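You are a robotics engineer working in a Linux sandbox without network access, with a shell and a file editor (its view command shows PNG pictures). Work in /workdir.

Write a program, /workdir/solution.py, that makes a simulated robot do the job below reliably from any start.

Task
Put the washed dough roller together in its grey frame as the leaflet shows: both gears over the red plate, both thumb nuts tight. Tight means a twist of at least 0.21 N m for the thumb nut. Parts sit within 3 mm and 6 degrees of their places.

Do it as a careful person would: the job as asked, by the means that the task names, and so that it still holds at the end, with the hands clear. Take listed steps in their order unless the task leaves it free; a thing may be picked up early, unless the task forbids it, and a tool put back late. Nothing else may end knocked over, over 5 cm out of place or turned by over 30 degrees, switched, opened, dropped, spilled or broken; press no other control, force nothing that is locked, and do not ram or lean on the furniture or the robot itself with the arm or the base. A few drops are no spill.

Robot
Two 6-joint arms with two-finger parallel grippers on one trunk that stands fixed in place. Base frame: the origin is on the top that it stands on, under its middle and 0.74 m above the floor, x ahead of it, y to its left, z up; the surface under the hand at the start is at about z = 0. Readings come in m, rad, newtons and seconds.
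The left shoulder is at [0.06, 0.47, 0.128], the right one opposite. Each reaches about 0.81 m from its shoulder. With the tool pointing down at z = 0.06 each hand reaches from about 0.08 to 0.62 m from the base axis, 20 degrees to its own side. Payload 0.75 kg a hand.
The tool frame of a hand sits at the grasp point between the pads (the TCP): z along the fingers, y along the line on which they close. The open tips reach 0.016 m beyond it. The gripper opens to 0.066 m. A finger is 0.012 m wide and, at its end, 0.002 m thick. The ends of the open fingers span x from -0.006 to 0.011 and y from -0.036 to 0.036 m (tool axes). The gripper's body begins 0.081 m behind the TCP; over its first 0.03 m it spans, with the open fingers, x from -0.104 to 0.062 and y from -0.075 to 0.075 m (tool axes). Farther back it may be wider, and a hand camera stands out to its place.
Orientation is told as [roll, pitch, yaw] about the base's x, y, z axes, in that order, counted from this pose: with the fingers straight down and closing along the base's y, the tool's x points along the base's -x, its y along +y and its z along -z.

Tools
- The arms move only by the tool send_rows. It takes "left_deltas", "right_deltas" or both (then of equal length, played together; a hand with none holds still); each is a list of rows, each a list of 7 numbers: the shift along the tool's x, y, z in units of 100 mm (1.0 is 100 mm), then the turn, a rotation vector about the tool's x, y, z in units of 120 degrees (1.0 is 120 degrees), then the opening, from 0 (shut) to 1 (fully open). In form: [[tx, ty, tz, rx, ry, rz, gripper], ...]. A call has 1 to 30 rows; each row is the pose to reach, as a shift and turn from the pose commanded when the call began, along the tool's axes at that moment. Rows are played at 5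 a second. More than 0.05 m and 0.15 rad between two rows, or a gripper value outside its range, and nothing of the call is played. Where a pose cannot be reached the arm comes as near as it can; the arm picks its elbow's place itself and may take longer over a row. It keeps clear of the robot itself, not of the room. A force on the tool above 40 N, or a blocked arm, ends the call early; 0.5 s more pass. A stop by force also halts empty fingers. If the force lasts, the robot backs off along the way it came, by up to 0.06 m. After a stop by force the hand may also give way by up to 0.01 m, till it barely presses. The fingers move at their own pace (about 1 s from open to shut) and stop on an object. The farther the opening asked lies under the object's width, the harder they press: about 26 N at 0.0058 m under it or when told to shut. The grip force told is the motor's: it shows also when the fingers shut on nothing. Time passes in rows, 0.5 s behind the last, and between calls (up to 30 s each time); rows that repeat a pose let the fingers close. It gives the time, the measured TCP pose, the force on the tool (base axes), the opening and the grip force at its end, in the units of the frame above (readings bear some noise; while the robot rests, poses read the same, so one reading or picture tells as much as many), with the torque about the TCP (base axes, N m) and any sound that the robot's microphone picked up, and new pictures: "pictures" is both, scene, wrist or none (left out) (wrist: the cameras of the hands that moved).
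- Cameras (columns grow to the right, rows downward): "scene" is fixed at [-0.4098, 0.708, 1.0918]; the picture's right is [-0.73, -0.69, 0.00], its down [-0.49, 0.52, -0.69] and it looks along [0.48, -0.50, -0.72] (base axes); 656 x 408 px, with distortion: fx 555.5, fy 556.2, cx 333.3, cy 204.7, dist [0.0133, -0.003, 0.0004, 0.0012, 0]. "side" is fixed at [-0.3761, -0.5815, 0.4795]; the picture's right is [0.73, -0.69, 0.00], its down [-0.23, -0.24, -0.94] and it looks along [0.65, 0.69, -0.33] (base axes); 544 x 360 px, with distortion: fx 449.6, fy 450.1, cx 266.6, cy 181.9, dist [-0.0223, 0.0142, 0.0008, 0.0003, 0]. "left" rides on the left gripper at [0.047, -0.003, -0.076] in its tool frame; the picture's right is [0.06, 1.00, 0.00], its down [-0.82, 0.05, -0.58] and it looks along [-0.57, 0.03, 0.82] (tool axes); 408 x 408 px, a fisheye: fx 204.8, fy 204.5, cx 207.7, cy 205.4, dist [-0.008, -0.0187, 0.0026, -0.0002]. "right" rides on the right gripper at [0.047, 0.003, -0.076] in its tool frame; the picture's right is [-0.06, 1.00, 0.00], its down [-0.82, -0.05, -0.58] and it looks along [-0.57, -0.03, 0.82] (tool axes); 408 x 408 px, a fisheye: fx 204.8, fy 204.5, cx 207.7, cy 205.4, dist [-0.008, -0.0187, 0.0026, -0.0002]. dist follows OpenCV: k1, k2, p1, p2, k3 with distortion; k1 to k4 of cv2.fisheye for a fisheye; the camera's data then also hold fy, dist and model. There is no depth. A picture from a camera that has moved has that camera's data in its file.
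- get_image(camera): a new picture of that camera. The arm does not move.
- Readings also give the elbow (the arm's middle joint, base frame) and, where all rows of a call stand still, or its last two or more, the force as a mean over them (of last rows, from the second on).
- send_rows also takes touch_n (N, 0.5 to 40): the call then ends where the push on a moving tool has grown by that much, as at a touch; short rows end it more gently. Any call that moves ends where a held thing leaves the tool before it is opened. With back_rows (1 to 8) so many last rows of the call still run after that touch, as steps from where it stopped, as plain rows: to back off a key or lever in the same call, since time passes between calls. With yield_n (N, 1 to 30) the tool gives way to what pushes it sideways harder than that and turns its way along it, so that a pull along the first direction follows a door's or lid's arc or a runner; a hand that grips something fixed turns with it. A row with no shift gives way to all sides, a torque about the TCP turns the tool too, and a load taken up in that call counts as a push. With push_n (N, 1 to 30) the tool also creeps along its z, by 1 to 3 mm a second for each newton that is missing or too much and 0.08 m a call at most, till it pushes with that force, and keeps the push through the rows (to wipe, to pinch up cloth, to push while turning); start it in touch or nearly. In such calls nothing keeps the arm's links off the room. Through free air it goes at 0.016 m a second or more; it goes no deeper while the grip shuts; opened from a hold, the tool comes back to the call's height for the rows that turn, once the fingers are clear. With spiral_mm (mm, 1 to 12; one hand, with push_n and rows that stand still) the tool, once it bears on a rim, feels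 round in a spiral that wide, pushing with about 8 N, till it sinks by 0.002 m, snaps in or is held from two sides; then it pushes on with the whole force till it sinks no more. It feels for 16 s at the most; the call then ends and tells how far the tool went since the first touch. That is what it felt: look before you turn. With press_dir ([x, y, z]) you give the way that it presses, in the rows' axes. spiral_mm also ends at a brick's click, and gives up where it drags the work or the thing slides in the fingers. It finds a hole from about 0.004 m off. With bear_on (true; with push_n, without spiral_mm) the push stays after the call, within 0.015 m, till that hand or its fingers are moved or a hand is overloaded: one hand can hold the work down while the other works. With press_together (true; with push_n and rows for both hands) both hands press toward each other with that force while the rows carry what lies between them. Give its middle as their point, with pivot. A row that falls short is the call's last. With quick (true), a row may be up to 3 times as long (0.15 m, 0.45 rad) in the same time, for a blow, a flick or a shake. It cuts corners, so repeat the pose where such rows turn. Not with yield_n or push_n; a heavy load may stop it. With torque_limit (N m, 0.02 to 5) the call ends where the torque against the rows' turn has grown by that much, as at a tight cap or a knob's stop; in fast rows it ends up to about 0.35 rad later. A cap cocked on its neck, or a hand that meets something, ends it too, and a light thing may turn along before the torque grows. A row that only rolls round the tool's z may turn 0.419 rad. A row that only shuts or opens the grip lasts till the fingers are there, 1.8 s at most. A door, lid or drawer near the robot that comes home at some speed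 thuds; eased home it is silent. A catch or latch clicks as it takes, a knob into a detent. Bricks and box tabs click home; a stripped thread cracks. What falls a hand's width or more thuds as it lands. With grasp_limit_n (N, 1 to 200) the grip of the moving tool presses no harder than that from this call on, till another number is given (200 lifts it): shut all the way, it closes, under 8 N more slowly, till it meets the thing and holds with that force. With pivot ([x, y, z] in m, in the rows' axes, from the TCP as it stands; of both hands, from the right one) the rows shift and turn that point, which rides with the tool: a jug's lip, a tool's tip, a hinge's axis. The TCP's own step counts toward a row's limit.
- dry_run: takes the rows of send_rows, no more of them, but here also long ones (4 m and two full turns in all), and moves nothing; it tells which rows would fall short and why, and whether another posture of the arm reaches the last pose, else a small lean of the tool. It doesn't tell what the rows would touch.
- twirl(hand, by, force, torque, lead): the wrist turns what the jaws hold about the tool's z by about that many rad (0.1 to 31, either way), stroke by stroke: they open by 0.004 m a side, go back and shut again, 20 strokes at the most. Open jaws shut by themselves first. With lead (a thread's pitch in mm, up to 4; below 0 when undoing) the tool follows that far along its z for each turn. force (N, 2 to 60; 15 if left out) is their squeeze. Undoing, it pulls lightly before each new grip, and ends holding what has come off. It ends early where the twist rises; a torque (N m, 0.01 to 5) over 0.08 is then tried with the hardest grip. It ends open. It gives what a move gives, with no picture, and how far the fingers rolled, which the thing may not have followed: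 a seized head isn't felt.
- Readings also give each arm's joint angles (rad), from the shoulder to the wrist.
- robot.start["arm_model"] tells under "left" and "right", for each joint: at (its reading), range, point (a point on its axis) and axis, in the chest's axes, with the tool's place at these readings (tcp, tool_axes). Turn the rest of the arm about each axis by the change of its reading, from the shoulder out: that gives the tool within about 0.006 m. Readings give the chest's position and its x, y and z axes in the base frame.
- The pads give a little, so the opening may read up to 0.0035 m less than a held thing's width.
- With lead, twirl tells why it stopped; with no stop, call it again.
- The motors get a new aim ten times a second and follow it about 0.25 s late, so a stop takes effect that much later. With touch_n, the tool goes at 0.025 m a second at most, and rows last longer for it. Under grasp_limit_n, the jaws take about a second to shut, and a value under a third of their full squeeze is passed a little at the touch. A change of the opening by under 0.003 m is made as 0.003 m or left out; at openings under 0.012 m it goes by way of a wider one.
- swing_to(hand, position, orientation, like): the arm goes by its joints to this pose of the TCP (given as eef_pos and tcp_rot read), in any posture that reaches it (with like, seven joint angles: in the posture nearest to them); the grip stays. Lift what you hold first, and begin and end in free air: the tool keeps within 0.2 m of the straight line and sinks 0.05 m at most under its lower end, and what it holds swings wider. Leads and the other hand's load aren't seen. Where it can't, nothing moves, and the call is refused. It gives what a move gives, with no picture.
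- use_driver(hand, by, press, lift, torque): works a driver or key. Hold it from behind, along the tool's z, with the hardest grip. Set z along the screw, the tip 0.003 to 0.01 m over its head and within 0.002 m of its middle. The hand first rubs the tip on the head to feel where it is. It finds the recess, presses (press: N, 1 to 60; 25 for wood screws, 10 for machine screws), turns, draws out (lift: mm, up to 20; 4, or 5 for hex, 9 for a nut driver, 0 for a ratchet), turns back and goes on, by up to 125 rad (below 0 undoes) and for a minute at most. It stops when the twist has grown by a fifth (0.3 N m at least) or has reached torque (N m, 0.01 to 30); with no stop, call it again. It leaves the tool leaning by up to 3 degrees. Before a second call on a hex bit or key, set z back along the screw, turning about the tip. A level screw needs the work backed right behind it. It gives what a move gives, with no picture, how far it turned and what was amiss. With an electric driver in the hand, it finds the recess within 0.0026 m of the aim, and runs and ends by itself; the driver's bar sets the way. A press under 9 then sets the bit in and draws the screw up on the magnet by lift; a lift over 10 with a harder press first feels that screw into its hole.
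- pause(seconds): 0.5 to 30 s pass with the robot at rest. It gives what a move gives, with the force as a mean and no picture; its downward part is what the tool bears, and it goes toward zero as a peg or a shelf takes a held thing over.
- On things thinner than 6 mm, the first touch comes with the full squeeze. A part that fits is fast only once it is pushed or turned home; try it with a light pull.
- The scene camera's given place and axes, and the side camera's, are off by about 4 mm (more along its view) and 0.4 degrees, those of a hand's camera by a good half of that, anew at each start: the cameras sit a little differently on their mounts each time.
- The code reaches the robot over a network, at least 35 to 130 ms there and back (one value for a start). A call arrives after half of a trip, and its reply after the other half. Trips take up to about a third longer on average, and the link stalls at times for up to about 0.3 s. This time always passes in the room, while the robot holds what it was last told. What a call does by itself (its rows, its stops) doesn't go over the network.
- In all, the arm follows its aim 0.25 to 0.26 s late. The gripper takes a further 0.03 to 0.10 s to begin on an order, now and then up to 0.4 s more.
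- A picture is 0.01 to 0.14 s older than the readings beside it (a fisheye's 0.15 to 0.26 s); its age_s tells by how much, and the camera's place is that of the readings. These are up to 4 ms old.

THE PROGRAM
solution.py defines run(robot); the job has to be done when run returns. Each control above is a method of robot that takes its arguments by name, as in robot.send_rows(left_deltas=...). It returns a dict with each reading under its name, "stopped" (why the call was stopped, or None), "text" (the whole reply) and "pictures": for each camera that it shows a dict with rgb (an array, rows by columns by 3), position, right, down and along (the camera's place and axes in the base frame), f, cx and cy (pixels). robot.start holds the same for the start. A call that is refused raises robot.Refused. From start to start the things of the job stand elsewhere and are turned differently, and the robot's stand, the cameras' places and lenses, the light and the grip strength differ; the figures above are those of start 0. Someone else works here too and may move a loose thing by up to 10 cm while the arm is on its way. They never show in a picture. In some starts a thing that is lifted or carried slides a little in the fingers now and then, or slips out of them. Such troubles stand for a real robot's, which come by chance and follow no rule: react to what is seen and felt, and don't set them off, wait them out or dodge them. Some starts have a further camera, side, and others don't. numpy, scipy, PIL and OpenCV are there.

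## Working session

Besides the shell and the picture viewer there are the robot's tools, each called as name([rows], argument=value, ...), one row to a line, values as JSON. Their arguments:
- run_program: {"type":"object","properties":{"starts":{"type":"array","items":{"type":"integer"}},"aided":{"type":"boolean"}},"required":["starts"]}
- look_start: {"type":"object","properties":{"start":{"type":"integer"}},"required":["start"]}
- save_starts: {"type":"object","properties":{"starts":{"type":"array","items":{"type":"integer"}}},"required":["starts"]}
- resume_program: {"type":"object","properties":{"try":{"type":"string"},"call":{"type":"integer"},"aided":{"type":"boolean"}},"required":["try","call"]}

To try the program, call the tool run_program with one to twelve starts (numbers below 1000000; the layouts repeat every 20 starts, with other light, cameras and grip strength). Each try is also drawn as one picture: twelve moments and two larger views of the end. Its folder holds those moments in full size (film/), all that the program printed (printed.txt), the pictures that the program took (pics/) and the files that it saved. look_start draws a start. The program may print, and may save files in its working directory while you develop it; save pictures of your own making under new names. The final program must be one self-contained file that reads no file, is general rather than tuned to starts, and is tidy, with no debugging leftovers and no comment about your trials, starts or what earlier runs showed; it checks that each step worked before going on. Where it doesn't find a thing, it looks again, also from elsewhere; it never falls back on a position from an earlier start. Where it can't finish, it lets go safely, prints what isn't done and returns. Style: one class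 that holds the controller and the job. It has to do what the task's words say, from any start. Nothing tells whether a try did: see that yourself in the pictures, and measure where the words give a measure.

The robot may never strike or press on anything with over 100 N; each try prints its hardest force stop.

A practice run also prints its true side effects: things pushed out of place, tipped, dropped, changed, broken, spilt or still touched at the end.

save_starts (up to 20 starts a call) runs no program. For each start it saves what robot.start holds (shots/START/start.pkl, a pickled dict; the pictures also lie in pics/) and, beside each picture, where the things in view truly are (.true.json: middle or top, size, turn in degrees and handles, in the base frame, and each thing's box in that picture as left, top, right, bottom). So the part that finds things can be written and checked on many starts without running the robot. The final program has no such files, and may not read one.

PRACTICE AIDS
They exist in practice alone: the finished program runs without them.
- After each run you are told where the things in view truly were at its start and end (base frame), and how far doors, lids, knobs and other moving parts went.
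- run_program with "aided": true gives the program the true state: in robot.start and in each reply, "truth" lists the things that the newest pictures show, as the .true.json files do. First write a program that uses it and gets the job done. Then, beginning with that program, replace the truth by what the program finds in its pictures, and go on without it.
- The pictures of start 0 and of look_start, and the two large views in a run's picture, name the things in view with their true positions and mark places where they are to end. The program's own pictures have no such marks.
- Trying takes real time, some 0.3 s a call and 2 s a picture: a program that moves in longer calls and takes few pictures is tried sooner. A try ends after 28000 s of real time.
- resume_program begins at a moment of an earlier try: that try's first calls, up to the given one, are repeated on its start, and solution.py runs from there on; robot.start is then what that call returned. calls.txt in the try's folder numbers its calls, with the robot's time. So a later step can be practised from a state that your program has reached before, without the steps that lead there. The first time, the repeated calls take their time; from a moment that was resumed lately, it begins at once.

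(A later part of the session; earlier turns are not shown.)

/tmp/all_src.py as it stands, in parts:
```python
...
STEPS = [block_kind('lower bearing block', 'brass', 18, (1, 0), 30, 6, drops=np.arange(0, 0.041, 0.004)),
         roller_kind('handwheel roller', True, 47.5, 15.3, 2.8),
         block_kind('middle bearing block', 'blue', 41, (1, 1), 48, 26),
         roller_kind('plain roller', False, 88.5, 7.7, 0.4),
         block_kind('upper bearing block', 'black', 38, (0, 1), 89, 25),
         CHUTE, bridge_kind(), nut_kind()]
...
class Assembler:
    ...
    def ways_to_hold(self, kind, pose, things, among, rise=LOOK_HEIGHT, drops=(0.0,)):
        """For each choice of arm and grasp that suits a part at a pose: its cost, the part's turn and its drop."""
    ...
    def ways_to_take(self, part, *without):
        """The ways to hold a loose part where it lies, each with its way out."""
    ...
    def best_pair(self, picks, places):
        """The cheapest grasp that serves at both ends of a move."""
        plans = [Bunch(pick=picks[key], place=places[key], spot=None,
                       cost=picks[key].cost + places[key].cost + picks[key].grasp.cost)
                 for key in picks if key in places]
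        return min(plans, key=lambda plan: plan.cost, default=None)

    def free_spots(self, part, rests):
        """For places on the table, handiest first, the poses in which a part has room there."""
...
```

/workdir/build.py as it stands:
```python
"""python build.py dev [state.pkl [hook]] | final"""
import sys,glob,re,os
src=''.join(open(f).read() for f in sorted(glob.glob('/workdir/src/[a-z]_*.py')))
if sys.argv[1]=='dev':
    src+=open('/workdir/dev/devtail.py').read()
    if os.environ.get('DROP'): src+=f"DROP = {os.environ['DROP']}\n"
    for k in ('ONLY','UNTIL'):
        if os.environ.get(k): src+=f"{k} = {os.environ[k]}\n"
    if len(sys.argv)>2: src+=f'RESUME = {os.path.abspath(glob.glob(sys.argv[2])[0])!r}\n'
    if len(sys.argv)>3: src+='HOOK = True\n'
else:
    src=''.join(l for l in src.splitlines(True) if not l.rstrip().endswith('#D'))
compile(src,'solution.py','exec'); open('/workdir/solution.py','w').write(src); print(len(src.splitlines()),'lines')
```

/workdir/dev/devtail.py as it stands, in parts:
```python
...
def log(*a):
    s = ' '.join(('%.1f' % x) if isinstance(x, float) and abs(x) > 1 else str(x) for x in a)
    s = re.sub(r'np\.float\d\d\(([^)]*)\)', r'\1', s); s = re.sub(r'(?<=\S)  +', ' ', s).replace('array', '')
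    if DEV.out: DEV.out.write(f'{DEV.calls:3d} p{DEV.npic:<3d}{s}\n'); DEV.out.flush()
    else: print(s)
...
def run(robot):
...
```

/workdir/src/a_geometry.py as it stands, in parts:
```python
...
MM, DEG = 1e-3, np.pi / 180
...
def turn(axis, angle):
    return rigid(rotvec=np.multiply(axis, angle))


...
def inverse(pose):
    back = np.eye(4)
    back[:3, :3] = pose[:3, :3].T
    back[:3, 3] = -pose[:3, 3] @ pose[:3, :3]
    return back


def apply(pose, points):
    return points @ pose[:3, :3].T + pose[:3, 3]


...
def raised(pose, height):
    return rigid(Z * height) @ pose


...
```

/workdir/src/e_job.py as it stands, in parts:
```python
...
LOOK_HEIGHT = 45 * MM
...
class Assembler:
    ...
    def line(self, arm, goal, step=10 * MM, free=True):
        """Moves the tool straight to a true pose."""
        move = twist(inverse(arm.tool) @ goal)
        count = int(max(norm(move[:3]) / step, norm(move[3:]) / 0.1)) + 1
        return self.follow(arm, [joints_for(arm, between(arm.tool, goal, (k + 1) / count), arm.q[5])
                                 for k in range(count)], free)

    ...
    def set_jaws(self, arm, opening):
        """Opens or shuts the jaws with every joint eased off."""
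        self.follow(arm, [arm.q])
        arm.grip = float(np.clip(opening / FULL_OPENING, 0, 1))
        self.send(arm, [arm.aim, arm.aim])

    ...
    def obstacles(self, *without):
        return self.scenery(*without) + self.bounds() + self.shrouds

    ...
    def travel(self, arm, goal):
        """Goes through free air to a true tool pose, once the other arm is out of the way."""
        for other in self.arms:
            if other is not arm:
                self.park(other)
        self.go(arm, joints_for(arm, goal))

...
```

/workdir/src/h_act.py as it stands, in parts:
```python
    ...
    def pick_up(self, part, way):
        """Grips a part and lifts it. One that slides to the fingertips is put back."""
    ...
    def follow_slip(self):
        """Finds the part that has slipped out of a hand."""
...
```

```bash
cd /workdir && cat src/h_act.py
```

```text
    # ------------------------------------------------------------ picking up and putting down

    def see_held(self, arm, view, hiders):
        """Measures how the part lies in the hand, where it may have slid."""
        kind, pinch = arm.part.kind, arm.tool @ rigid(PINCH)
        pose = arm.tool @ arm.held
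        found = match(view, kind, pose, HELD_SLACK, hiders, pinch, spreads=(3, 2.5, 2, 1.5, 1.2, 1, 0.8, 0.8))
        slides = [about(pinch, rigid([x * MM, 0, z * MM], Y * tilt * DEG)) @ pose
                  for x in range(-15, 16, 3) for z in range(-3, 16, 3) for tilt in range(-36, 37, 6)]
        unslid = found
        for count, (_, guess, _) in enumerate(rank(view, kind.shape, slides, hiders, blur=2, alike=True)[:20]):
            if count == 3 and found is unslid and found.quality > 0.65:
                break
            other = match(view, kind, guess, HELD_SLACK, hiders, pinch, spreads=(4, 3, 2, 1.5, 1.2, 1, 0.8, 0.8))
            if other.quality > max(found.quality, unslid.quality + 0.04):
                found = other
        found.motion = found.pose @ inverse(pose)  #D
        log('  held', round(found.quality, 2), round(found.filled, 2), round(found.shown, 2), twist(inverse(pinch) @ found.motion @ pinch) / ([MM] * 3 + [DEG] * 3), 'w', arm.width / MM)  #D
        snap('held', view, [(kind.shape, found.pose)])  #D
        if found.quality > 0.45:
            arm.held = inverse(arm.tool) @ found.pose
        return found.quality > 0.45

    def creep(self, arm, goal):
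        """Goes straight to a pose in short steps, and gives up where the hand is held back."""
        start, count = arm.tool, int(norm((goal - arm.tool)[:3, 3]) / 0.01) + 1
        for k in range(count):
            pose = between(start, goal, (k + 1) / count)
            if not self.line(arm, pose, free=False) or norm(self.miss(arm, pose, PINCH)[:3]) > 6 * MM:
                return False
        return True

    def come_in(self, arm, goal, path, tight):
        """Brings the open hand to a grasp by a path of shifts. Tells whether it got there."""
        slack, over = [1.5 * MM] * 2 + [1.2 * MM] + [1.5 * DEG] * 3, rigid(0.8 * path[-1] + 0.2 * path[-2]) @ goal
        if self.line(arm, over):
            if tight:
                slack = np.multiply(slack, 0.6)
                self.settle(arm, over, PINCH, slack)
            if all((self.creep if tight else self.line)(arm, rigid(shift) @ goal) for shift in path[-2::-1]):
                self.settle(arm, goal, PINCH, slack, 5, free=not tight)
        return norm(self.miss(arm, goal, PINCH)[:3]) < 5 * MM

    def grip(self, part, way, pose, path):
        """Comes in on a part at a pose and shuts the jaws on it. Tells whether they hold it."""
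        arm, grasp = way.arm, way.grasp
        goal = pose @ way.alike @ grasp.tool
        arm.grip = min(1.0, (grasp.width + way.room) / FULL_OPENING)
        if self.come_in(arm, goal, path, part.aloft or way.room < JAW_ROOM / 2):
            self.set_jaws(arm, 0)
            log('  gripped', arm.width / MM, self.miss(arm, goal, PINCH) / ([MM] * 3 + [DEG] * 3))  #D
            if 0.5 * grasp.width < arm.width and -6 * MM < arm.width - grasp.width < (3 + 3 * part.aloft) * MM:
                self.unlist(part)
                shift = (inverse(arm.tool) @ goal)[:3, 3] * [1, 0, 1]
                arm.part, arm.grasp, arm.held = part, grasp, rigid(shift) @ inverse(grasp.tool)
                return True
            self.set_jaws(arm, max(arm.width, grasp.width) + way.room)
        log('! no grip', self.miss(arm, goal, PINCH) / ([MM] * 3 + [DEG] * 3))  #D
        self.back_out(arm, path, free=False)
        return False

    def back_out(self, arm, path, free=True):
        start = arm.tool
        for shift in path[1:]:
            self.line(arm, rigid(shift) @ start, free=free)

    def close_look(self, part, way):
        """Goes over a part and tells its pose as seen from there; None if the grasp doesn't suit it any more."""
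        arm, opening = way.arm, min(way.grasp.width + way.room, FULL_OPENING)
        arm.grip = 1.0
        for _ in range(3):
            expected = part.pose
            self.travel(arm, rigid(way.path[-1]) @ expected @ way.alike @ way.grasp.tool)
            if part.aloft:
                return self.frame_in(self.look(arm), self.scenery()) @ inverse(self.frame) @ part.pose
            pose = self.notice(self.look(arm), 0.26, part)
            log('  close look', round(part.score, 2), twist(inverse(expected) @ part.pose) / ([MM] * 3 + [DEG] * 3), 'z', pose is not None and round((pose - part.pose)[2, 3] / MM, 1))  #D
            tool = part.pose @ way.alike @ way.grasp.tool
            if pose is None or strain(arm, tool) + crowding(tool, opening, self.obstacles(part)) == np.inf:
                return None
            if norm((pose - expected)[:3, 3]) < 5 * MM:
                break
        return pose

    def lift(self, arm, way):
        """Lifts the part that was just gripped. One that is caught in the frame is let go again."""
        start = arm.tool
        if not arm.part.aloft:
            self.back_out(arm, way.path)
        elif not all(self.creep(arm, rigid(shift) @ start) for shift in way.path):
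            log('! caught')  #D
            self.line(arm, start, free=False)
            self.let_go(arm, way.room, way.path)
        return arm.part is not None

    def pick_up(self, part, way):
        """Grips a part and lifts it. One that slides to the fingertips is put back."""
        arm, pose = way.arm, self.close_look(part, way)
        if pose is None or not self.grip(part, way, pose, way.path) or not self.lift(arm, way):
            if part.aloft:
                self.unlist(part)
            elif pose is not None or not self.all_seen(part.kind):
                self.look_again(arm, part)
            return False
        self.see_held(arm, self.look(arm), self.scenery())
        if (arm.held @ way.grasp.tool)[2, 3] > 6 * MM and stands_free(part):
            log('! put back')  #D
            self.set_down(arm, part.pose @ way.alike)
            return False
        return True

    def let_go(self, arm, room, path):
        """Opens the jaws a little and draws the hand away."""
        part, arm.part = arm.part, None
        self.set_jaws(arm, arm.width + room + 2 * MM)
        self.back_out(arm, path)
        return part

    def set_down(self, arm, pose):
        """Stands the held part on the table."""
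        self.travel(arm, raised(pose @ inverse(arm.held), LOOK_HEIGHT))
        self.see_held(arm, self.look(arm), self.scenery())
        goal = pose @ inverse(arm.held)
        self.line(arm, raised(goal, 8 * MM))
        self.line(arm, raised(goal, -5 * MM), 3 * MM, free=False)
        log('  set down', self.miss(arm, goal, PINCH) / ([MM] * 3 + [DEG] * 3))  #D
        if self.height(arm, goal) > 8 * MM:
            self.barred.append((arm.part.kind.body, pose))
            self.line(arm, raised(arm.tool, LOOK_HEIGHT))
            return self.put_aside(arm)
        part = arm.part
        part.pose, part.span, part.aloft = arm.tool @ arm.held, 0.3, False
        path = self.way_out(part, arm.tool, arm.width + JAW_ROOM, LOOK_HEIGHT, self.obstacles(), False)
        self.let_go(arm, JAW_ROOM, path or straight_up())
        part.pose = pose
        if part.kind.handwheel is not None or pose[2, 2] < 0.9:
            self.tumbled.add(part.kind.name)
        return self.loose.append(part)

    def can_set_down(self, arm, pose, most=np.inf):
        tool = pose @ inverse(arm.held)
        return strain(arm, raised(tool, LOOK_HEIGHT)) + crowding(tool, arm.width + JAW_ROOM, self.obstacles()) < most

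    def put_aside(self, arm):
        """Stands the held part on any free spot that the hand can reach as it holds it."""
        kind = arm.part.kind
        for poses in itertools.islice(self.free_spots(arm.part, kind.rests), 30):
            for pose in (pose @ alike for pose in poses for alike in kind.alike):
                if self.can_set_down(arm, pose, 15):
                    return self.set_down(arm, pose)
        raise RuntimeError('there is no room to put the %s down' % kind.name)

    # ------------------------------------------------------------ setting in

    def frame_in(self, view, hiders):
        """The frame's pose as a picture shows it."""
        found = self.fit_frame(view, self.frame, [thing for thing in hiders if thing[0] is not FRAME])
        log('  frame', round(found.quality, 2), round(found.shown, 2), twist(inverse(self.frame) @ found.pose) / ([MM] * 3 + [DEG] * 3))  #D
        return found.pose if found.quality > 0.45 else self.frame

    def aim_at_seat(self, arm, seat):
        """The tool pose that seats the held part, from one picture of both the part and the frame."""
        view = self.look(arm)
        self.see_held(arm, view, self.fixtures())
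        frame = self.frame_in(view, self.scenery() + [(arm.part.kind.body, arm.tool @ arm.held)])
        snap('seat', view, [(FRAME, frame), (arm.part.kind.shape, arm.tool @ arm.held)], self.scenery())  #D
        return frame @ seat @ inverse(arm.held)

    def height(self, arm, goal):
        """How far the held part is above its seat."""
        return -self.miss(arm, goal, arm.held[:3, 3])[2]

    def can_seat(self, arm, seat):
        """Whether the hand can take the part to its seat the way that the part now lies in it."""
        part, goal = arm.part, self.frame @ seat @ inverse(arm.held)
        lowest = raised(goal, part.way.drop + 2 * MM)
        cost = strain(arm, lowest) + strain(arm, raised(goal, part.kind.entry + 6 * MM))
        return cost + crowding(lowest, arm.width + 4 * MM, self.fixtures() + self.bounds()) < np.inf

    def enter(self, arm, seat):
        """Brings the held part into the mouth of its seat. Returns the seating tool pose, or None."""
        kind = arm.part.kind
        for offset in OFFERS:
            goal = self.aim_at_seat(arm, seat)
            offered = rigid(self.frame[:3, :2] @ offset * MM) @ goal
            above = raised(offered, kind.entry + 4 * MM)
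            if not self.can_seat(arm, seat) or not self.line(arm, above):
                break
            self.settle(arm, above, arm.held[:3, 3], [0.6 * MM] * 2 + [2 * MM] + [DEG] * 2 + [0.5 * DEG])
            if norm(self.miss(arm, above, arm.held[:3, 3])[:2]) > 4 * MM:
                break
            self.line(arm, raised(offered, max(kind.entry - 12 * MM, -2 * MM)), 3 * MM, free=False)
            log('  entered', self.miss(arm, goal, arm.held[:3, 3]) / ([MM] * 3 + [DEG] * 3), 'entry', kind.entry / MM)  #D
            if self.height(arm, goal) < (kind.entry - 5 * MM if kind.handwheel is None else kind.entry + 2 * MM):
                return goal
            self.line(arm, raised(goal, kind.entry + 12 * MM), free=False)
        return None

    def press(self, arm, goal, shift):
        """Presses the held part down and sweeps it along the rollers. Returns how far along it has got."""
        def along():
            return -self.miss(arm, goal, arm.held[:3, 3])[:3] @ self.frame[:3, 0]

        sweep = np.linspace(along(), shift, int(abs(shift - along()) / MM) + 2)
        self.follow(arm, [joints_for(arm, rigid(self.frame[:3, 0] * way) @ raised(goal, -3 * MM), arm.q[5])
                          for way in sweep], free=False)
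        log('  pressed', round(shift / MM, 1), self.miss(arm, goal, arm.held[:3, 3]) / ([MM] * 3 + [DEG] * 3), 'F', self.frame[:3, 0] @ arm.force)  #D
        return along()

    def bed_roller(self, arm, goal):
        """Sweeps the held roller until it is caught between its blocks, and eases it to the middle of its play."""
        ends, way = [], -1
        while len(ends) < 3 or len(ends) < 7 and abs(ends[-1] - ends[-2]) > 3.4 * MM:
            for reach in (3.5, 5, 7):
                end = self.press(arm, goal, way * reach * MM)
                if abs(self.frame[:3, 0] @ arm.force) > 28:
                    break
            ends.append(end)
            way = -way
        middle, level = np.mean(ends[-2:]), raised(goal, self.height(arm, goal) + 1.5 * MM)
        for lead in np.arange(-0.5, 6, 0.5) * MM:
            if way * (self.press(arm, level, middle + way * lead) - middle) > -0.3 * MM:
                break

    def lower(self, arm, goal, seat, drop):
        """Takes the held part down its guides, a block leaning away from the roller's collar."""
        outward = np.sign(seat[0, 3])
        if arm.part.kind.entry > 0.02:
            lean = rigid(self.frame[:3, 0] * outward * 1.5 * MM)
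            self.line(arm, lean @ raised(goal, max(drop, 9 * MM)), 8 * MM, free=False)
        for shift in (1.5 * outward, 3, -3) * (not drop):
            self.press(arm, goal, shift * MM)
            if self.height(arm, goal) < 1.6 * MM:
                break

    def wind_back(self, arm, goal):
        """Lets go of the nut, rolls the wrist back to its limit and grips the nut again."""
        goal = goal @ turn(Z, JOINT_LOW[5] - joints_for(arm, goal)[5])
        self.set_jaws(arm, arm.grasp.width + JAW_ROOM)
        astray = norm(self.miss(arm, goal, np.zeros(3))[:2]) > 3 * MM or arm.tool[:3, 2] @ goal[:3, 2] < np.cos(3 * DEG)
        if astray:
            self.line(arm, raised(arm.tool, 20 * MM), free=False)
            self.line(arm, raised(goal, 20 * MM) @ turn(Z, arm.q[5] - JOINT_LOW[5]))
        self.send(arm, [arm.aim + (JOINT_LOW[5] - arm.aim[5]) * ROLL], 0.4)
        if astray:
            self.line(arm, goal)
        self.settle(arm, goal, np.zeros(3), [0.8 * MM] * 2 + [1.3 * MM] + [DEG] * 2 + [5 * DEG], 4)
        self.set_jaws(arm, 0)

    def screw_down(self, arm, goal):
        """Runs the held nut down its stud stroke by stroke, and notes the twist that it took."""
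        nut, height = arm.part, self.height(arm, goal)
        arm.part, nut.twist, rise, strained = None, 0.0, 0.0, 0.0
        slide = arm.held @ arm.grasp.tool
        goal, arm.held = goal @ slide, inverse(arm.grasp.tool)
        if norm(slide[:2, 3]) > 1.5 * MM or angle_of(slide) > 3 * DEG:
            self.wind_back(arm, raised(goal, height))
        while nut.twist < TWIST and strained < 3 and height > -5 * MM:
            if arm.aim[5] > JOINT_HIGH[5] - 0.01 or arm.width < 0.7 * arm.grasp.width or not arm.aim_known:
                self.wind_back(arm, raised(goal, max(height, 0)))
            step = min(JOINT_HIGH[5] - arm.aim[5], 0.06 if rise > 0.05 else 0.3 if height < 3.5 * MM else 1.5)
            if not self.send(arm, [arm.aim + step * ROLL], 0.3) or arm.width < 0.7 * arm.grasp.width:
                strained += 1
                continue
            height -= step * nut.kind.pitch / (2 * np.pi)
            rise = arm.torque - np.median(arm.idle_torques or arm.torque)
            if rise < 0.05:
                arm.idle_torques.append(arm.torque)
            else: log('  rise', round(rise, 3), 'h', round(height / MM, 2), 'w', arm.width / MM, 'q', round(arm.q[5], 2))  #D
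            nut.twist, strained = max(nut.twist, rise), strained + step * (rise > 0.12)
        log('  screwed', round(nut.twist, 3), 'base', round(np.median(arm.idle_torques), 3), 'h', round(height / MM, 2), 'strained', round(strained, 2))  #D
        arm.part = nut

    def work_home(self, arm, goal):
        """Takes the part that has entered its seat all the way in. Tells whether it felt like that."""
        part = arm.part
        if part.kind.pitch:
            self.screw_down(arm, goal)
            return True
        if part.kind.handwheel is not None:
            self.bed_roller(arm, goal)
        else:
            self.lower(arm, goal, part.seat, part.way.drop)
        log('  seated', self.miss(arm, goal, arm.held[:3, 3]) / ([MM] * 3 + [DEG] * 3))  #D
        return self.height(arm, goal) < part.way.drop + 9 * MM

    def leave_seated(self, arm):
        part = self.let_go(arm, arm.part.way.room, straight_up(arm.part.kind.hover - arm.part.way.drop))
        part.pose = self.frame @ part.seat
        self.seated.append(part)

    def rework(self, part, offset):
        """Grips a part again where it sits in the frame, and works it home once more."""
        way, arm = part.way, part.way.arm
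        log('! rework', part.kind.name)  #D
        if offset[2, 3] >= way.drop - 3 * MM:
            self.travel(arm, raised(part.pose @ way.alike @ way.grasp.tool, part.kind.hover))
            seat = self.frame_in(self.look(arm), self.scenery()) @ part.seat
            if self.grip(part, way, seat @ offset, straight_up(part.kind.hover - offset[2, 3])):
                self.work_home(arm, seat @ way.alike @ inverse(arm.held))
                self.leave_seated(arm)

    def measure_seated(self, part):
        """The offset of a part from its seat, as up to three views show it; None if it isn't near there."""
        kind, seat, hiders, offsets = part.kind, self.frame @ part.seat, self.scenery(part), []
        for view in self.views_of(part, 3, (-15, 0, 15, 30)):
            ranking = rank(view, kind.shape, [raised(seat, z * MM) for z in range(2, 40, 2)], hiders, alike=True)
            found = best_match(view, kind, [seat] + [pose for _, pose, _ in ranking[:2]], SEATED_SLACK, hiders)
            log('  check', kind.name, round(found.quality, 2), round(found.filled, 2), round(found.score, 2), round(found.shown, 2), twist(inverse(seat) @ found.pose) / ([MM] * 3 + [DEG] * 3))  #D
            snap('check', view, [(kind.shape, found.pose)], hiders)  #D
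            if found.score > 0.4 and found.quality > 0.55:
                offsets.append(twist(inverse(seat) @ found.pose))
                if is_home(offsets[-1], 0.75):
                    return offsets[-1]
        return np.median(offsets, 0) if offsets else None

    def confirm(self, part):
        """Sees that a part is home. If reworking doesn't get it there, it counts as loose again."""
        for attempt in range(3):
            offset = self.measure_seated(part)
            if offset is None:
                self.tumbled.add(part.kind.name)
                log('! absent', part.kind.name)  #D
                return self.unlist(part)
            if is_home(offset) and (not part.kind.pitch or part.twist > TIGHT + TWIST_DOUBT):
                return None
            rollers = [other for other in self.seated if other.kind.handwheel is not None]
            if attempt == 0 and rollers and part.kind is STEPS[2 * len(rollers)] and 3 * MM < offset[2] < 8 * MM:
                self.rework(rollers[-1], np.eye(4))
            elif attempt < 2:
                self.rework(part, rigid(offset[:3], offset[3:]))
        log('! not home', part.kind.name)  #D
        if part.kind.pitch:
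            raise RuntimeError('a thumb nut would not tighten in its place')
        self.unlist(part)
        part.pose, part.span, part.aloft = part.pose @ rigid(offset[:3], offset[3:]), 0.0, True
        return self.loose.append(part)

    def set_in(self, arm, plan):
        """Brings the held part into its seat, lets go and checks it."""
        part, seat, goal = arm.part, plan.seat @ plan.place.alike, None
        part.seat, part.way = plan.seat, plan.place
        if self.can_seat(arm, seat):
            self.travel(arm, raised(self.frame @ seat @ inverse(arm.held), part.kind.hover))
            checkpoint(self, 'set_in', plan)  #D
            if part.kind.handwheel is not None:
                self.line(arm, raised(self.aim_at_seat(arm, seat), part.kind.entry + 12 * MM))
            goal = self.enter(arm, seat)
        if goal is not None:
            if self.work_home(arm, goal):
                self.leave_seated(arm)
                return self.confirm(part)
            self.line(arm, raised(goal, part.kind.hover), free=False)
        log('! put aside', goal is None, self.can_seat(arm, seat))  #D
        return self.put_aside(arm)

    # ------------------------------------------------------------ the job

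    def move(self, plan):
        """Carries out one planned move."""
        arm = plan.pick.arm
        if not self.pick_up(plan.part, plan.pick):
            return
        if plan.spot is None:
            self.set_in(arm, plan)
        elif self.can_set_down(arm, plan.spot @ plan.place.alike):
            self.set_down(arm, plan.spot @ plan.place.alike)
        else:
            self.put_aside(arm)

    def follow_slip(self):
        """Finds the part that has slipped out of a hand."""
        arm = next(arm for arm in self.arms if arm.part)
        kind = arm.part.kind
        log('SLIP', kind.name, (arm.tool @ arm.held)[:3, 3] / MM)  #D
        checkpoint(self, 'slip', None)  #D
        self.tumbled.add(kind.name)
        arm.part, arm.grip, self.shaken = None, 1.0, True
        self.line(arm, raised(arm.tool, 0.02))
        self.notice(self.look(arm))
        if not self.all_seen(kind, SURE_MATCH):
            self.search(kind)

    def review(self):
        """Checks again the seated parts that a knock could have shifted: the chutes and the topmost ones."""
        names, self.shaken = [CHUTE.name] + [part.kind.name for part in self.seated[-1:]], False
        for part in [part for part in self.seated if part.kind.name in names and not part.kind.pitch]:
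            self.confirm(part)

    def advance(self, kind):
        """Makes the next move with a part of a kind, after searching for one if need be."""
        checkpoint(self, 'plan', None)  #D
        for search in range(3):
            plan = self.plan(kind)
            if plan:
                return self.move(plan)
            if search < 2:
                self.search(kind)
                self.tumbled.add(kind.name)
            if not self.wanting(kind):
                return None
        raise RuntimeError('no %s was found that a hand can take' % kind.name)

    def to_do(self):
        return [kind for kind in STEPS if self.wanting(kind)]

    def assemble(self):
        for _ in range(MOST_MOVES):
            try:
                cleared = all(map(self.all_seen, self.to_do()[:1])) and not any(part.aloft for part in self.loose)
                if cleared and (self.shaken or not self.to_do()):
                    self.review()
                if not self.to_do():
                    return
                self.advance(self.to_do()[0])
            except InterruptedError:
                self.follow_slip()
        raise RuntimeError('the parts would not go in')

    def withdraw(self):
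        """Puts down whatever is still held and takes both hands away."""
        for arm in self.arms:
            if arm.part:
                with suppress(RuntimeError, InterruptedError, self.robot.Refused):
                    self.put_aside(arm)
            with suppress(InterruptedError, self.robot.Refused):
                arm.part, arm.grip = None, 1.0
                self.park(arm)

    def run(self):
        try:
            self.survey()
            self.assemble()
        except (RuntimeError, self.robot.Refused) as error:
            print('Not done: %s. Still to set in: %s.' % (error, ', '.join(kind.name for kind in self.to_do())))
            log('GIVE UP', error)  #D
        self.withdraw()


def run(robot):
    Assembler(robot).run()
```

```bash
cd /workdir && cat dev/devtail.py; echo ------; cat dev/hook.py; echo -----; cat dev/sum.py; ls runs/030_start35
```

```text
# ================================================================ DEV ONLY
import pickle, time, traceback, re, os, sys, ctypes, glob
np.set_printoptions(suppress=True, precision=1, linewidth=200, sign=' ')
for _l in glob.glob(os.path.dirname(np.__file__) + '/../*.libs/*openblas*'):
    for _n in ('scipy_openblas_set_num_threads64_', 'scipy_openblas_set_num_threads', 'openblas_set_num_threads64_', 'openblas_set_num_threads'):
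        try: getattr(ctypes.CDLL(_l), _n)(1)
        except Exception: pass
DEV = Bunch(calls=0, notes=[], snaps=[], out=None, pic=None, t0=time.process_time(), truth=None, log=[], npic=0, clock=0)
_SHAPES = {id(FRAME): 'FRAME', id(LEAFLET): 'LEAFLET', id(LEAFLET_STAND): 'LEAFLET_STAND', id(REST): 'REST', id(FOOT): 'FOOT'}
for _i, _k in enumerate(STEPS):
    _SHAPES[id(_k.body)] = f'STEPS[{_i}].body'; _SHAPES[id(_k.shape)] = f'STEPS[{_i}].shape'
def log(*a):
    s = ' '.join(('%.1f' % x) if isinstance(x, float) and abs(x) > 1 else str(x) for x in a)
    s = re.sub(r'np\.float\d\d\(([^)]*)\)', r'\1', s); s = re.sub(r'(?<=\S)  +', ' ', s).replace('array', '')
    if DEV.out: DEV.out.write(f'{DEV.calls:3d} p{DEV.npic:<3d}{s}\n'); DEV.out.flush()
    else: print(s)
def notes(text): return ' | '.join(l for l in text.split('\n') if not re.match(r'(clock|left_|right_|chest|stops so far|(left|right) joints allow)', l))[:600]
def note(tag, **k): DEV.notes.append(dict(k, tag=tag, call=DEV.calls))
def snap(tag, view, things, hiders=(), back=0):
    enc = lambda L: [(_SHAPES[id(s)], p) for s, p in L]
    DEV.snaps.append(dict(tag=tag, call=DEV.calls, pic=DEV.npic + back, pose=view.pose, fingers=[p for s, p in view.fingers], things=enc(things), hiders=enc(hiders)))
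def _ids():
    d = {}
    for i, k in enumerate(STEPS):
        d[id(k)] = f'STEPS[{i}]'
        for j, s in enumerate(k.seats): d[id(s)] = f'STEPS[{i}].seats[{j}]'
    return d
def checkpoint(job, tag, extra):
    if not DEV.out: return
    ids = _ids()
    with open(f'state_{DEV.calls}_{tag}.pkl', 'wb') as f:
        p = pickle.Pickler(f); p.persistent_id = lambda o: ids.get(id(o))
        p.dump(({k: v for k, v in vars(job).items() if k != 'robot'}, tag, extra))
    log('CHECKPOINT', tag, 'cpu %.0f clock %.0f' % (time.process_time() - DEV.t0, DEV.clock))
def restore(path, robot=None):
    with open(path, 'rb') as f:
        u = pickle.Unpickler(f); u.persistent_load = lambda s: eval(s); state, tag, extra = u.load()
    job = Assembler.__new__(Assembler); job.shaken = False; job.searches = 0; job.random = np.random.default_rng(0); vars(job).update(state); job.robot = robot; job.shrouds = []
    for p in job.loose + job.seated: vars(p).setdefault('aloft', p.span == 0)
    return job, tag, extra
def report_survey(job):
    log('frame', twist(job.frame) * 1e3, 'rms', np.sqrt((job.cal_residual ** 2).mean(1)))
    for a in job.arms: log('errors', a.name, a.errors * 1e3)
    for p in sorted(job.loose, key=lambda p: p.kind.name):
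        m = apply(p.pose, p.kind.shape.centre); e = ''
        T = [t for t in DEV.truth.values() if t['name'] == p.kind.name]
        if T: e = min((m - t['centre'] for t in T), key=norm) / MM
        log('  loose', p.kind.name, m / MM, round(p.score, 2), round(p.span, 2), e)
class Proxy:
    def __init__(s, r): s.r = r; s.start = r.start; s.Refused = r.Refused; DEV.truth = {}; s.keep('start', {}, r.start)
    def keep(s, name, k, r):
        for t in r.get('truth') or []: DEV.truth[t['name'], tuple(np.round(t['centre'], 2))] = t
        DEV.clock = r.get('clock', DEV.clock)
        pics = {c: dict(p, rgb=cv2.imencode('.png', np.asarray(p['rgb']))[1]) for c, p in (r.get('pictures') or {}).items()}
        if name == 'get_image': DEV.npic += 1
        DEV.log.append((name, k, dict(r, pictures=pics)))
        n = notes(r.get('text', ''))
        if n and name not in ('get_image', 'start') and not r.get('stopped') and DEV.out: log('   >', name, n)
    def __getattr__(s, name):
        def call(**k):
            DEV.calls += 1
            r = getattr(s.r, name)(**k); s.keep(name, k, r); return r
        return call
RESUME = None
DROP = 0
ONLY = UNTIL = None
_locate = locate
def locate(views, kind, spot, hiders):
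    if DEV.out:
        DEV.notes.append(dict(tag='locate', call=DEV.calls, pic=DEV.npic, n=len(views), kind=STEPS.index(kind) if False else [k is kind for k in STEPS].index(True), spot=spot))
    return _locate(views, kind, spot, hiders)
_to_do = Assembler.to_do
Assembler.to_do = lambda job: [k for k in _to_do(job) if UNTIL is None or any(k is s for s in STEPS[:UNTIL + 1])]
_set_in = Assembler.set_in
def _dropping(job, arm, plan):
    if not hasattr(DEV, 'rng'): DEV.rng = np.random.default_rng(int(abs(job.frame[0, 3]) * 1e7)); DEV.dropped = set()
    key = arm.part.kind.name, job.wanting(arm.part.kind)
    if DROP and key not in DEV.dropped and (ONLY is None or any(arm.part.kind is STEPS[i] for i in ONLY)):
        DEV.dropped.add(key)
        if DEV.rng.random() < DROP:
            goal = raised(job.frame @ plan.seat @ plan.place.alike @ inverse(arm.held), arm.part.kind.hover)
            path = job.route(arm, joints_for(arm, goal))
            for other in job.arms:
                if other is not arm: job.park(other)
            path = [arm.q] + path; qs = [q for a, b in zip(path, path[1:]) for q in np.linspace(a, b, 20)]
            far = DEV.rng.uniform(0, 0.11)
            k = next(k for k, q in enumerate(qs) if norm((true_tool(arm, q) - goal)[:2, 3]) <= far + 0.001)
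            job.follow(arm, qs[5:k:5] + [qs[k]])
            log('! DROP', arm.part.kind.name, apply(inverse(job.frame), (arm.tool @ arm.held)[:3, 3]) / MM)
            part, arm.part = arm.part, None; job.set_jaws(arm, arm.width + 0.02); arm.part = part
            raise InterruptedError('test')
    return _set_in(job, arm, plan)
Assembler.set_in = _dropping
def run(robot):
    DEV.out = open('log.txt', 'w'); robot = Proxy(robot)
    try:
        if RESUME:
            job, tag, extra = restore(RESUME, robot); DEV.calls = int(os.path.basename(RESUME).split('_')[1]); job.take_reading(robot.start)
            if os.path.exists('/workdir/dev/hook.py') and HOOK:
                exec(open('/workdir/dev/hook.py').read(), globals()); hook(job, tag, extra); return
            pass
            if tag == 'slip': job.follow_slip()
            if tag == 'set_in':
                try: job.set_in(extra.pick.arm, extra)
                except InterruptedError: job.follow_slip()
        else: job = Assembler(robot)
        job.run()
    except Exception:
        log(traceback.format_exc()); print(traceback.format_exc()[-400:])
    finally:
        pickle.dump(dict(log=DEV.log, notes=DEV.notes, snaps=DEV.snaps), open('dev.pkl', 'wb'))
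        print('calls', DEV.calls, 'pics', DEV.npic, 'cpu %.0f' % (time.process_time() - DEV.t0))
HOOK = False
------
def hook(job, tag, extra):
    job.follow_slip()
-----
"""short summary of the logs of a run: only the unusual lines"""
import sys,glob,re
import numpy as np
for f in sorted(glob.glob(f'/workdir/runs/{sys.argv[1]}*/log.txt')):
    out=[];last='';started=False
    for l in open(f):
        l=l.rstrip(); b=l[8:].strip(); keep=False
        nums=[float(x) for x in re.findall(r'-?\d+\.\d*(?:e-?\d+)?',b)]
        if b.startswith('PLAN'): started=True; last=' '.join(b.split()[1:3]); keep='room' in b
        elif re.match(r'SLIP|STOP|NO PLAN|>|Traceback|\w+Error|GIVE|!',b): keep=True
        elif b.startswith('screwed'): keep=nums[0]<.29 or abs(nums[2])>2
        elif b.startswith('check'): keep=nums[2]<.4 or max(map(abs,nums[4:7]))>2.5
        elif b.startswith('unlist'): keep=started
        elif b.startswith('close look'): keep=max(map(abs,nums[1:3]))>7
        elif b.startswith('held'): keep=nums[0]<.6 or max(map(abs,nums[3:6]))>3.5 or max(map(abs,nums[6:9]))>4
        elif b.startswith('entered'): keep=-nums[2]>nums[6]-5 and 'roller' not in last or -nums[2]>4 and 'roller' in last
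        elif b.startswith('seated') and 'lower' not in last and 'nut' not in last: keep=abs(nums[2])>(3.5 if 'roller' in last else 2)
        elif b.startswith('frame 0'): keep=0<nums[0]<.55
        if keep and not (out and out[-1][10:50]==l[10:50]) and 'joint 6 at' not in l: out.append(re.sub(r'(\d\.\d\d)\d+',r'\1',l)[:150]+('' if b.startswith('PLAN') else f' <{last}>'))
    print(f.split('/')[-2]); print('\n'.join(out[:int(sys.argv[2]) if len(sys.argv)>2 else 14]))
calls.txt
dev.pkl
film
film.png
log.txt
pics
printed.txt
solution.py
state_103_set_in.pkl
state_123_plan.pkl
state_137_set_in.pkl
state_154_plan.pkl
state_165_set_in.pkl
state_177_plan.pkl
state_188_set_in.pkl
state_211_plan.pkl
state_224_set_in.pkl
state_235_plan.pkl
state_248_set_in.pkl
state_271_plan.pkl
state_283_set_in.pkl
state_297_plan.pkl
state_316_slip.pkl
state_320_plan.pkl
state_337_plan.pkl
state_358_plan.pkl
state_40_plan.pkl
state_59_set_in.pkl
state_68_plan.pkl
state_81_set_in.pkl
state_92_plan.pkl
```

```bash
cd /workdir && tail -30 runs/030_start35/log.txt | cut -c1-200; UNTIL=5 python build.py dev runs/030_start35/state_320_plan.pkl
```

```text
311 p63   route short by 4.5 ends [-7.0, 5.8] gap 5.6
314 p63 ! DROP dough chute [ 113.4 64. 211.2]
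316 p63    > send_rows heard: thud
316 p63 SLIP dough chute [ 386.5 -147.8 211.3]
316 p63 CHECKPOINT slip cpu 70 clock 582
320 p65   frame 0.71 0.45 [-3.8 -2.6 1.3 0.5 0.2 0.3]
320 p65   check dough chute 0.75 0.96 0.75 1.0 [-0. -1.1 0.7 -0.4 0.3 -0.1]
320 p65 CHECKPOINT plan cpu 72 clock 589
320 p65 PLAN dough chute right from [ 356.5 -256.8 34. ] to [ 0. 53.] via (([140., -60.]), ([ 0., 0., -1.])) cost 8.0=0.0+0.0+8.0 tilt 0 drop 0.0
322 p66   close look 0.82 [ 4.7 -0.3 -0. 0. 0. -0.4] z -2.2
325 p66   settle 1 [ 0.9 0.9 -0.8 0.4 -0.7 -0.1]
327 p66   gripped 54.9 [ 1. 0.8 -0.8 0.3 -0.8 -0.2]
329 p67   held 0.79 0.97 0.93 [ 0.4 0.2 -0.5 -0.5 -0.3 0.1] w 54.9
332 p68   held 0.8 0.95 0.93 [ 0. 0. -0. -0.2 -0.1 0. ] w 54.9
334 p68   set down [-0.3 -1.8 -1.7 -0.9 0.1 0.1]
337 p68 CHECKPOINT plan cpu 81 clock 625
337 p68 PLAN dough chute left from [140. -60. 34.] to [ 0. 53.] via (([ 100., 100.]), ([ 0., 0., -1.])) cost 8.0=0.0+0.0+8.0 tilt 0 drop 0.0
342 p69   close look 0.82 [-0.3 -0.7 -0. -0. 0. 0.7] z 2.3
347 p69   settle 3 [ 0.1 0.2 -0.9 0.2 0.1 -0.2]
349 p69   gripped 54.9 [-0.1 1.1 -2.6 0.4 0.1 -0.1]
351 p70   held 0.8 0.96 0.94 [ 0.3 0.2 -0.1 -0.5 -0.8 0.2] w 54.9
353 p71   held 0.82 0.96 0.94 [-0.1 -0. 0. 0. 0. -0. ] w 54.9
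355 p71   set down [-0.2 3.9 -1.5 0.9 -0. -0. ]
358 p71 CHECKPOINT plan cpu 97 clock 676
358 p71 NO PLAN dough chute 1 [22] [11]
361 p72   frame 0.69 0.38 [-0. -0.3 -0.3 0. -0. -0.2]
361 p72 NO PLAN dough chute 1 [22] [11]
364 p73   frame 0.71 0.43 [-1. 0. 0.2 0.1 0.1 -0.1]
364 p73 NO PLAN dough chute 1 [22] [11]
364 p73 GIVE UP no dough chute was found that a hand can take
2405 lines
```

resume_program(try="030_start35", call=320, aided=true)

```text
start 35: the program ran to its end; ended at 741 s after 69 calls; force stops 0; side effects: none; picture: runs/033_start35/film.png
truly, at the start (base frame, m): lower bearing block middle [0.536, -0.435, 0.009], turned -49.0 degrees; lower bearing block middle [0.186, -0.053, 0.009], turned 94.0 degrees; middle bearing block middle [0.39, 0.13, 0.021], turned -26.0 degrees; middle bearing block middle [0.361, -0.358, 0.021], turned -73.0 degrees; upper bearing block middle [0.552, -0.359, 0.019], turned -111.0 degrees; upper bearing block middle [0.238, -0.25, 0.019], turned 107.0 degrees; handwheel roller middle [0.174, 0.255, 0.036], turned -111.0 degrees; plain roller middle [0.262, 0.232, 0.036], turned -111.0 degrees; dough chute middle [0.402, 0.261, 0.017], turned -31.0 degrees; dough chute middle [0.474, -0.26, 0.017], turned 86.0 degrees; bridge bar middle [0.46, -0.042, 0.006], turned -86.0 degrees; thumb nut middle [0.586, 0.279, 0.008], turned 38.0 degrees; thumb nut middle [0.434, -0.356, 0.008], turned -133.0 degrees; roller rest middle [0.221, 0.253, 0.02], turned -111.0 degrees
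truly, at the end (base frame, m): lower bearing block middle [0.32, -0.095, 0.039], turned -90.0 degrees; lower bearing block middle [0.32, 0.035, 0.039], turned -90.0 degrees; middle bearing block middle [0.32, 0.035, 0.069], turned -90.0 degrees; middle bearing block middle [0.32, -0.095, 0.069], turned 90.0 degrees; upper bearing block middle [0.32, 0.035, 0.108], turned -90.0 degrees; upper bearing block middle [0.32, -0.095, 0.108], turned 90.0 degrees; handwheel roller middle [0.32, -0.045, 0.048], turned -90.0 degrees; plain roller middle [0.32, -0.036, 0.089], turned -90.0 degrees; dough chute middle [0.267, -0.03, 0.063], turned 90.0 degrees; dough chute middle [0.373, -0.031, 0.063], turned 90.0 degrees; bridge bar middle [0.46, -0.042, 0.006], turned -86.0 degrees; thumb nut middle [0.586, 0.279, 0.008], turned 38.0 degrees; thumb nut middle [0.434, -0.356, 0.008], turned -133.0 degrees; roller rest middle [0.219, 0.254, 0.02], turned -111.0 degrees
calls 389 pics 14 cpu 38
```

```bash
cd /workdir && cut -c1-180 runs/033_start35/log.txt | grep -v 'settle\|CHECKPOINT'
```

```text
320 p0  PLAN dough chute right from [ 356.5 -256.8 34. ] to [ 0. 53.] via (([154.7, -51.5]), ([ 0., 1., 0.])) cost 61.4=17.7+13.1+8.0 tilt 50 drop 0.0
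322 p1    close look 0.8 [ 3.8 -0. 0. 0. 0. -0.6] z -3.4
324 p2    close look 0.81 [ 0.1 -0.5 0. -0. 0. 0. ] z -2.1
329 p2    gripped 47.9 [-0.4 -0.5 -0.8 -0.2 0.3 0. ]
331 p3    held 0.83 0.99 0.65 [-0.9 0.2 -0.1 -0.1 0.5 -0.3] w 47.9
334 p4    held 0.79 0.95 0.65 [ 0.1 0.3 -0. 0.8 -0.6 -0.1] w 47.9
336 p4    set down [-1. -2.4 -1.3 -0.9 0.3 -0.1]
339 p4  PLAN dough chute right from [148.5 -14.7 28. ] to [ 0. 53.] via (([154.7, -51.5]), ([ 0., 1., 0.])) cost 31.2=0.3+0.3+8.0 tilt 20 drop 0.0
341 p5    close look 0.77 [ 3.2 0. 0.9 0. -0.8 0. ] z -0.2
346 p5    gripped 47.9 [ 0.5 -0.5 -1.1 -0.6 -0. -0.2]
348 p6    held 0.72 0.9 0.58 [-1.3 0.1 -1.2 -0. 1. 0.4] w 47.9
350 p7    held 0.77 0.93 0.58 [ 0. -0.1 0.1 -0.1 -0.2 0. ] w 47.9
352 p7    set down [-0. -0.9 -0.2 -0.5 -0.1 -0.3]
355 p7  PLAN dough chute right from [154.7 -51.5 28. ] to [ 0. 53.] via None cost 22.6=4.1+17.0+1.6 tilt 60 drop 0.0
359 p8    close look 0.7 [ 6.3 0. -1.8 -0. 1. -0. ] z 1.0
361 p9    close look 0.69 [ 0.2 0. -1.5 -0. 0.9 -0. ] z 1.5
367 p9    gripped 2.8 [ 0.6 -0.4 -0.5 0.1 -0.1 -0.1]
369 p10   held 0.75 0.92 0.58 [-1.2 0.2 2.5 0.3 -0.9 0. ] w 2.8
369 p10   route short by 6.0 ends [0.2, 5.0] gap 4.8
372 p11   held 0.8 0.79 0.58 [-0.4 -0.2 0.1 0.5 0.4 -0.6] w 2.8
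372 p11   frame 0.72 0.19 [ 0.4 -0.7 -2.4 0.4 -0. 0.3]
374 p11   entered [ 0.8 -0.4 -0.6 -0.2 -0.1 -0.3] entry 12.7
375 p11   pressed 0.0 [ 0.2 -1.1 -5.2 -0.5 -0.2 -0.2] F -0.19959629630970385
376 p11   pressed 3.0 [ 0.5 -0.2 0.7 -0.6 0.1 -0.1] F -22.8
376 p11   seated [ 0.5 -0.2 0.7 -0.6 0.1 -0.1]
382 p12   frame 0.73 0.43 [ 0.2 -3. -3.2 -0.5 0. 0.1]
382 p12   check dough chute 0.74 0.98 0.74 0.94 [ 0.3 -0.3 0.7 -0.3 0.2 -0.2]
385 p13   frame 0.71 0.42 [-4. -2.1 1. 0.5 0.4 0.3]
385 p13   check dough chute 0.75 0.96 0.75 1.0 [-0.3 -0.1 0.4 0.1 0.3 -0.1]
388 p14   frame 0.71 0.43 [-0.1 -3.4 -2. -0.6 0.3 0.1]
388 p14   check dough chute 0.77 0.98 0.77 0.95 [ 0.3 -0.3 0.4 -0. 0. 0. ]
```

View /workdir/runs/033_start35/film.png

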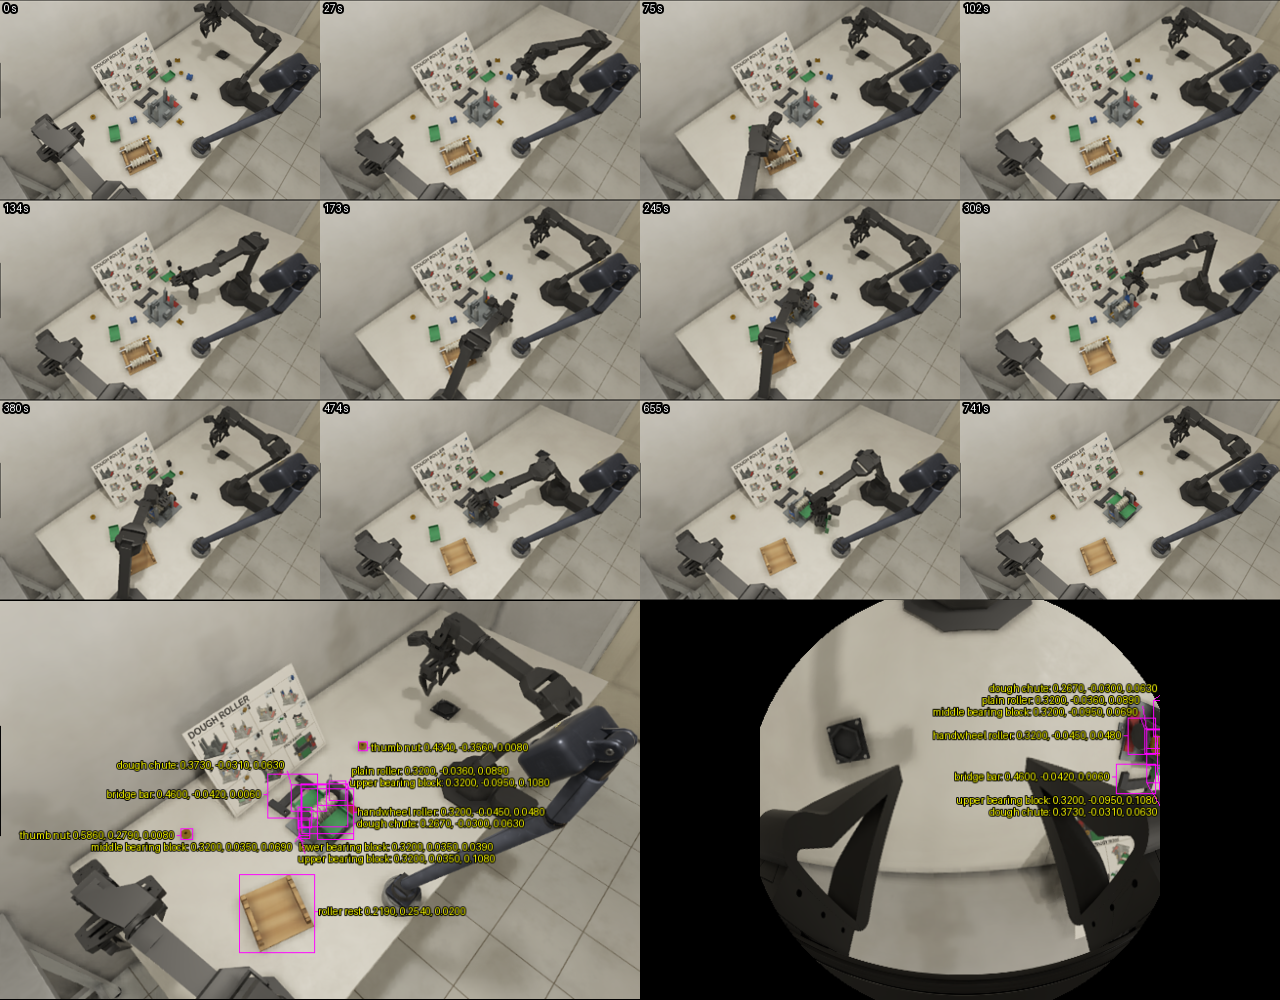

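```bash
cd /workdir && for d in runs/028_start13[6-9] runs/028_start14[0-3]; do echo $d; grep -B1 'PLAN bridge' $d/log.txt | cut -c1-150 | head -4; done
cat > dev/hook.py <<'EOF'
def hook(job, tag, extra):
    kind = STEPS[6]
    part = next(p for p in job.loose if p.kind is kind)
    picks = {k: w for k, w in job.ways_to_take(part).items() if w.grasp.width < 0.026}
    best = None
    rest = turn(X, 118 * DEG); rest = raised(rest, 0.004 - apply(rest, kind.shape.corners)[:, 2].min())
    for poses in itertools.islice(job.free_spots(part, [rest]), 10):
        for pose in poses:
            plan = job.best_pair(picks, job.ways_to_hold(kind, pose, job.obstacles(part), picks))
            if plan and (best is None or plan.cost < best.cost):
                plan.spot = pose; best = plan
    log('HOOK', len(picks), best and best.cost)
    arm = best.pick.arm
    assert job.pick_up(part, best.pick)
    goal = best.spot @ best.place.alike @ inverse(arm.held)
    job.travel(arm, raised(goal, LOOK_HEIGHT)); job.line(arm, raised(goal, 0.012))
    part, arm.part = arm.part, None; job.set_jaws(arm, arm.width + 0.03); arm.part = part
    job.follow_slip()
    job.run()
EOF
```

```text
runs/028_start136
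298 p64 CHECKPOINT plan cpu 80 clock 581
298 p64 PLAN bridge bar left from [365. 28.3 -0. ] to [ 0. 0.] via None cost 0.0=0.0+0.0+0.0 tilt 0 drop 0.0
runs/028_start137
297 p61 CHECKPOINT plan cpu 67 clock 577
297 p61 PLAN bridge bar left from [418.6 -16.3 0. ] to [ 0. 0.] via None cost 1.6=1.0+0.7+0.0 tilt 30 drop 0.0
runs/028_start138
312 p66 CHECKPOINT plan cpu 72 clock 576
312 p66 PLAN bridge bar right from [466.9 -27.8 -0. ] to [ 0. 0.] via None cost 5.7=5.7+0.1+0.0 tilt 10 drop 0.0
runs/028_start139
336 p69 CHECKPOINT plan cpu 84 clock 654
336 p69 PLAN bridge bar left from [ 470.3 24.7 0. ] to [ 0. 0.] via None cost 5.6=5.3+0.3+0.0 tilt 20 drop 0.0
runs/028_start140
317 p63 CHECKPOINT plan cpu 78 clock 611
317 p63 PLAN bridge bar right from [414.8 -15.5 0. ] to [ 0. 0.] via None cost 1.0=0.8+0.2+0.0 tilt 10 drop 0.0
runs/028_start141
419 p75 CHECKPOINT plan cpu 95 clock 818
419 p75 PLAN bridge bar left from [452.2 -32.9 -0. ] to [ 0. 0.] via None cost 4.7=1.2+3.5+0.0 tilt 40 drop 0.0
--
460 p88 CHECKPOINT plan cpu 103 clock 904
runs/028_start142
323 p63 CHECKPOINT plan cpu 67 clock 617
323 p63 PLAN bridge bar left from [ 463.3 103.7 0. ] to [ 0. 0.] via None cost 0.0=0.0+0.0+0.0 tilt 0 drop 0.0
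runs/028_start143
396 p74 CHECKPOINT plan cpu 96 clock 752
396 p74 PLAN bridge bar left from [ 355.2 35.3 0. ] to [ 0. 0.] via None cost 5.3=4.6+0.7+0.0 tilt 30 drop 0.0
```

```bash
cd /workdir && python build.py dev runs/028_start136/state_298_plan.pkl hook
```

```text
2405 lines
```

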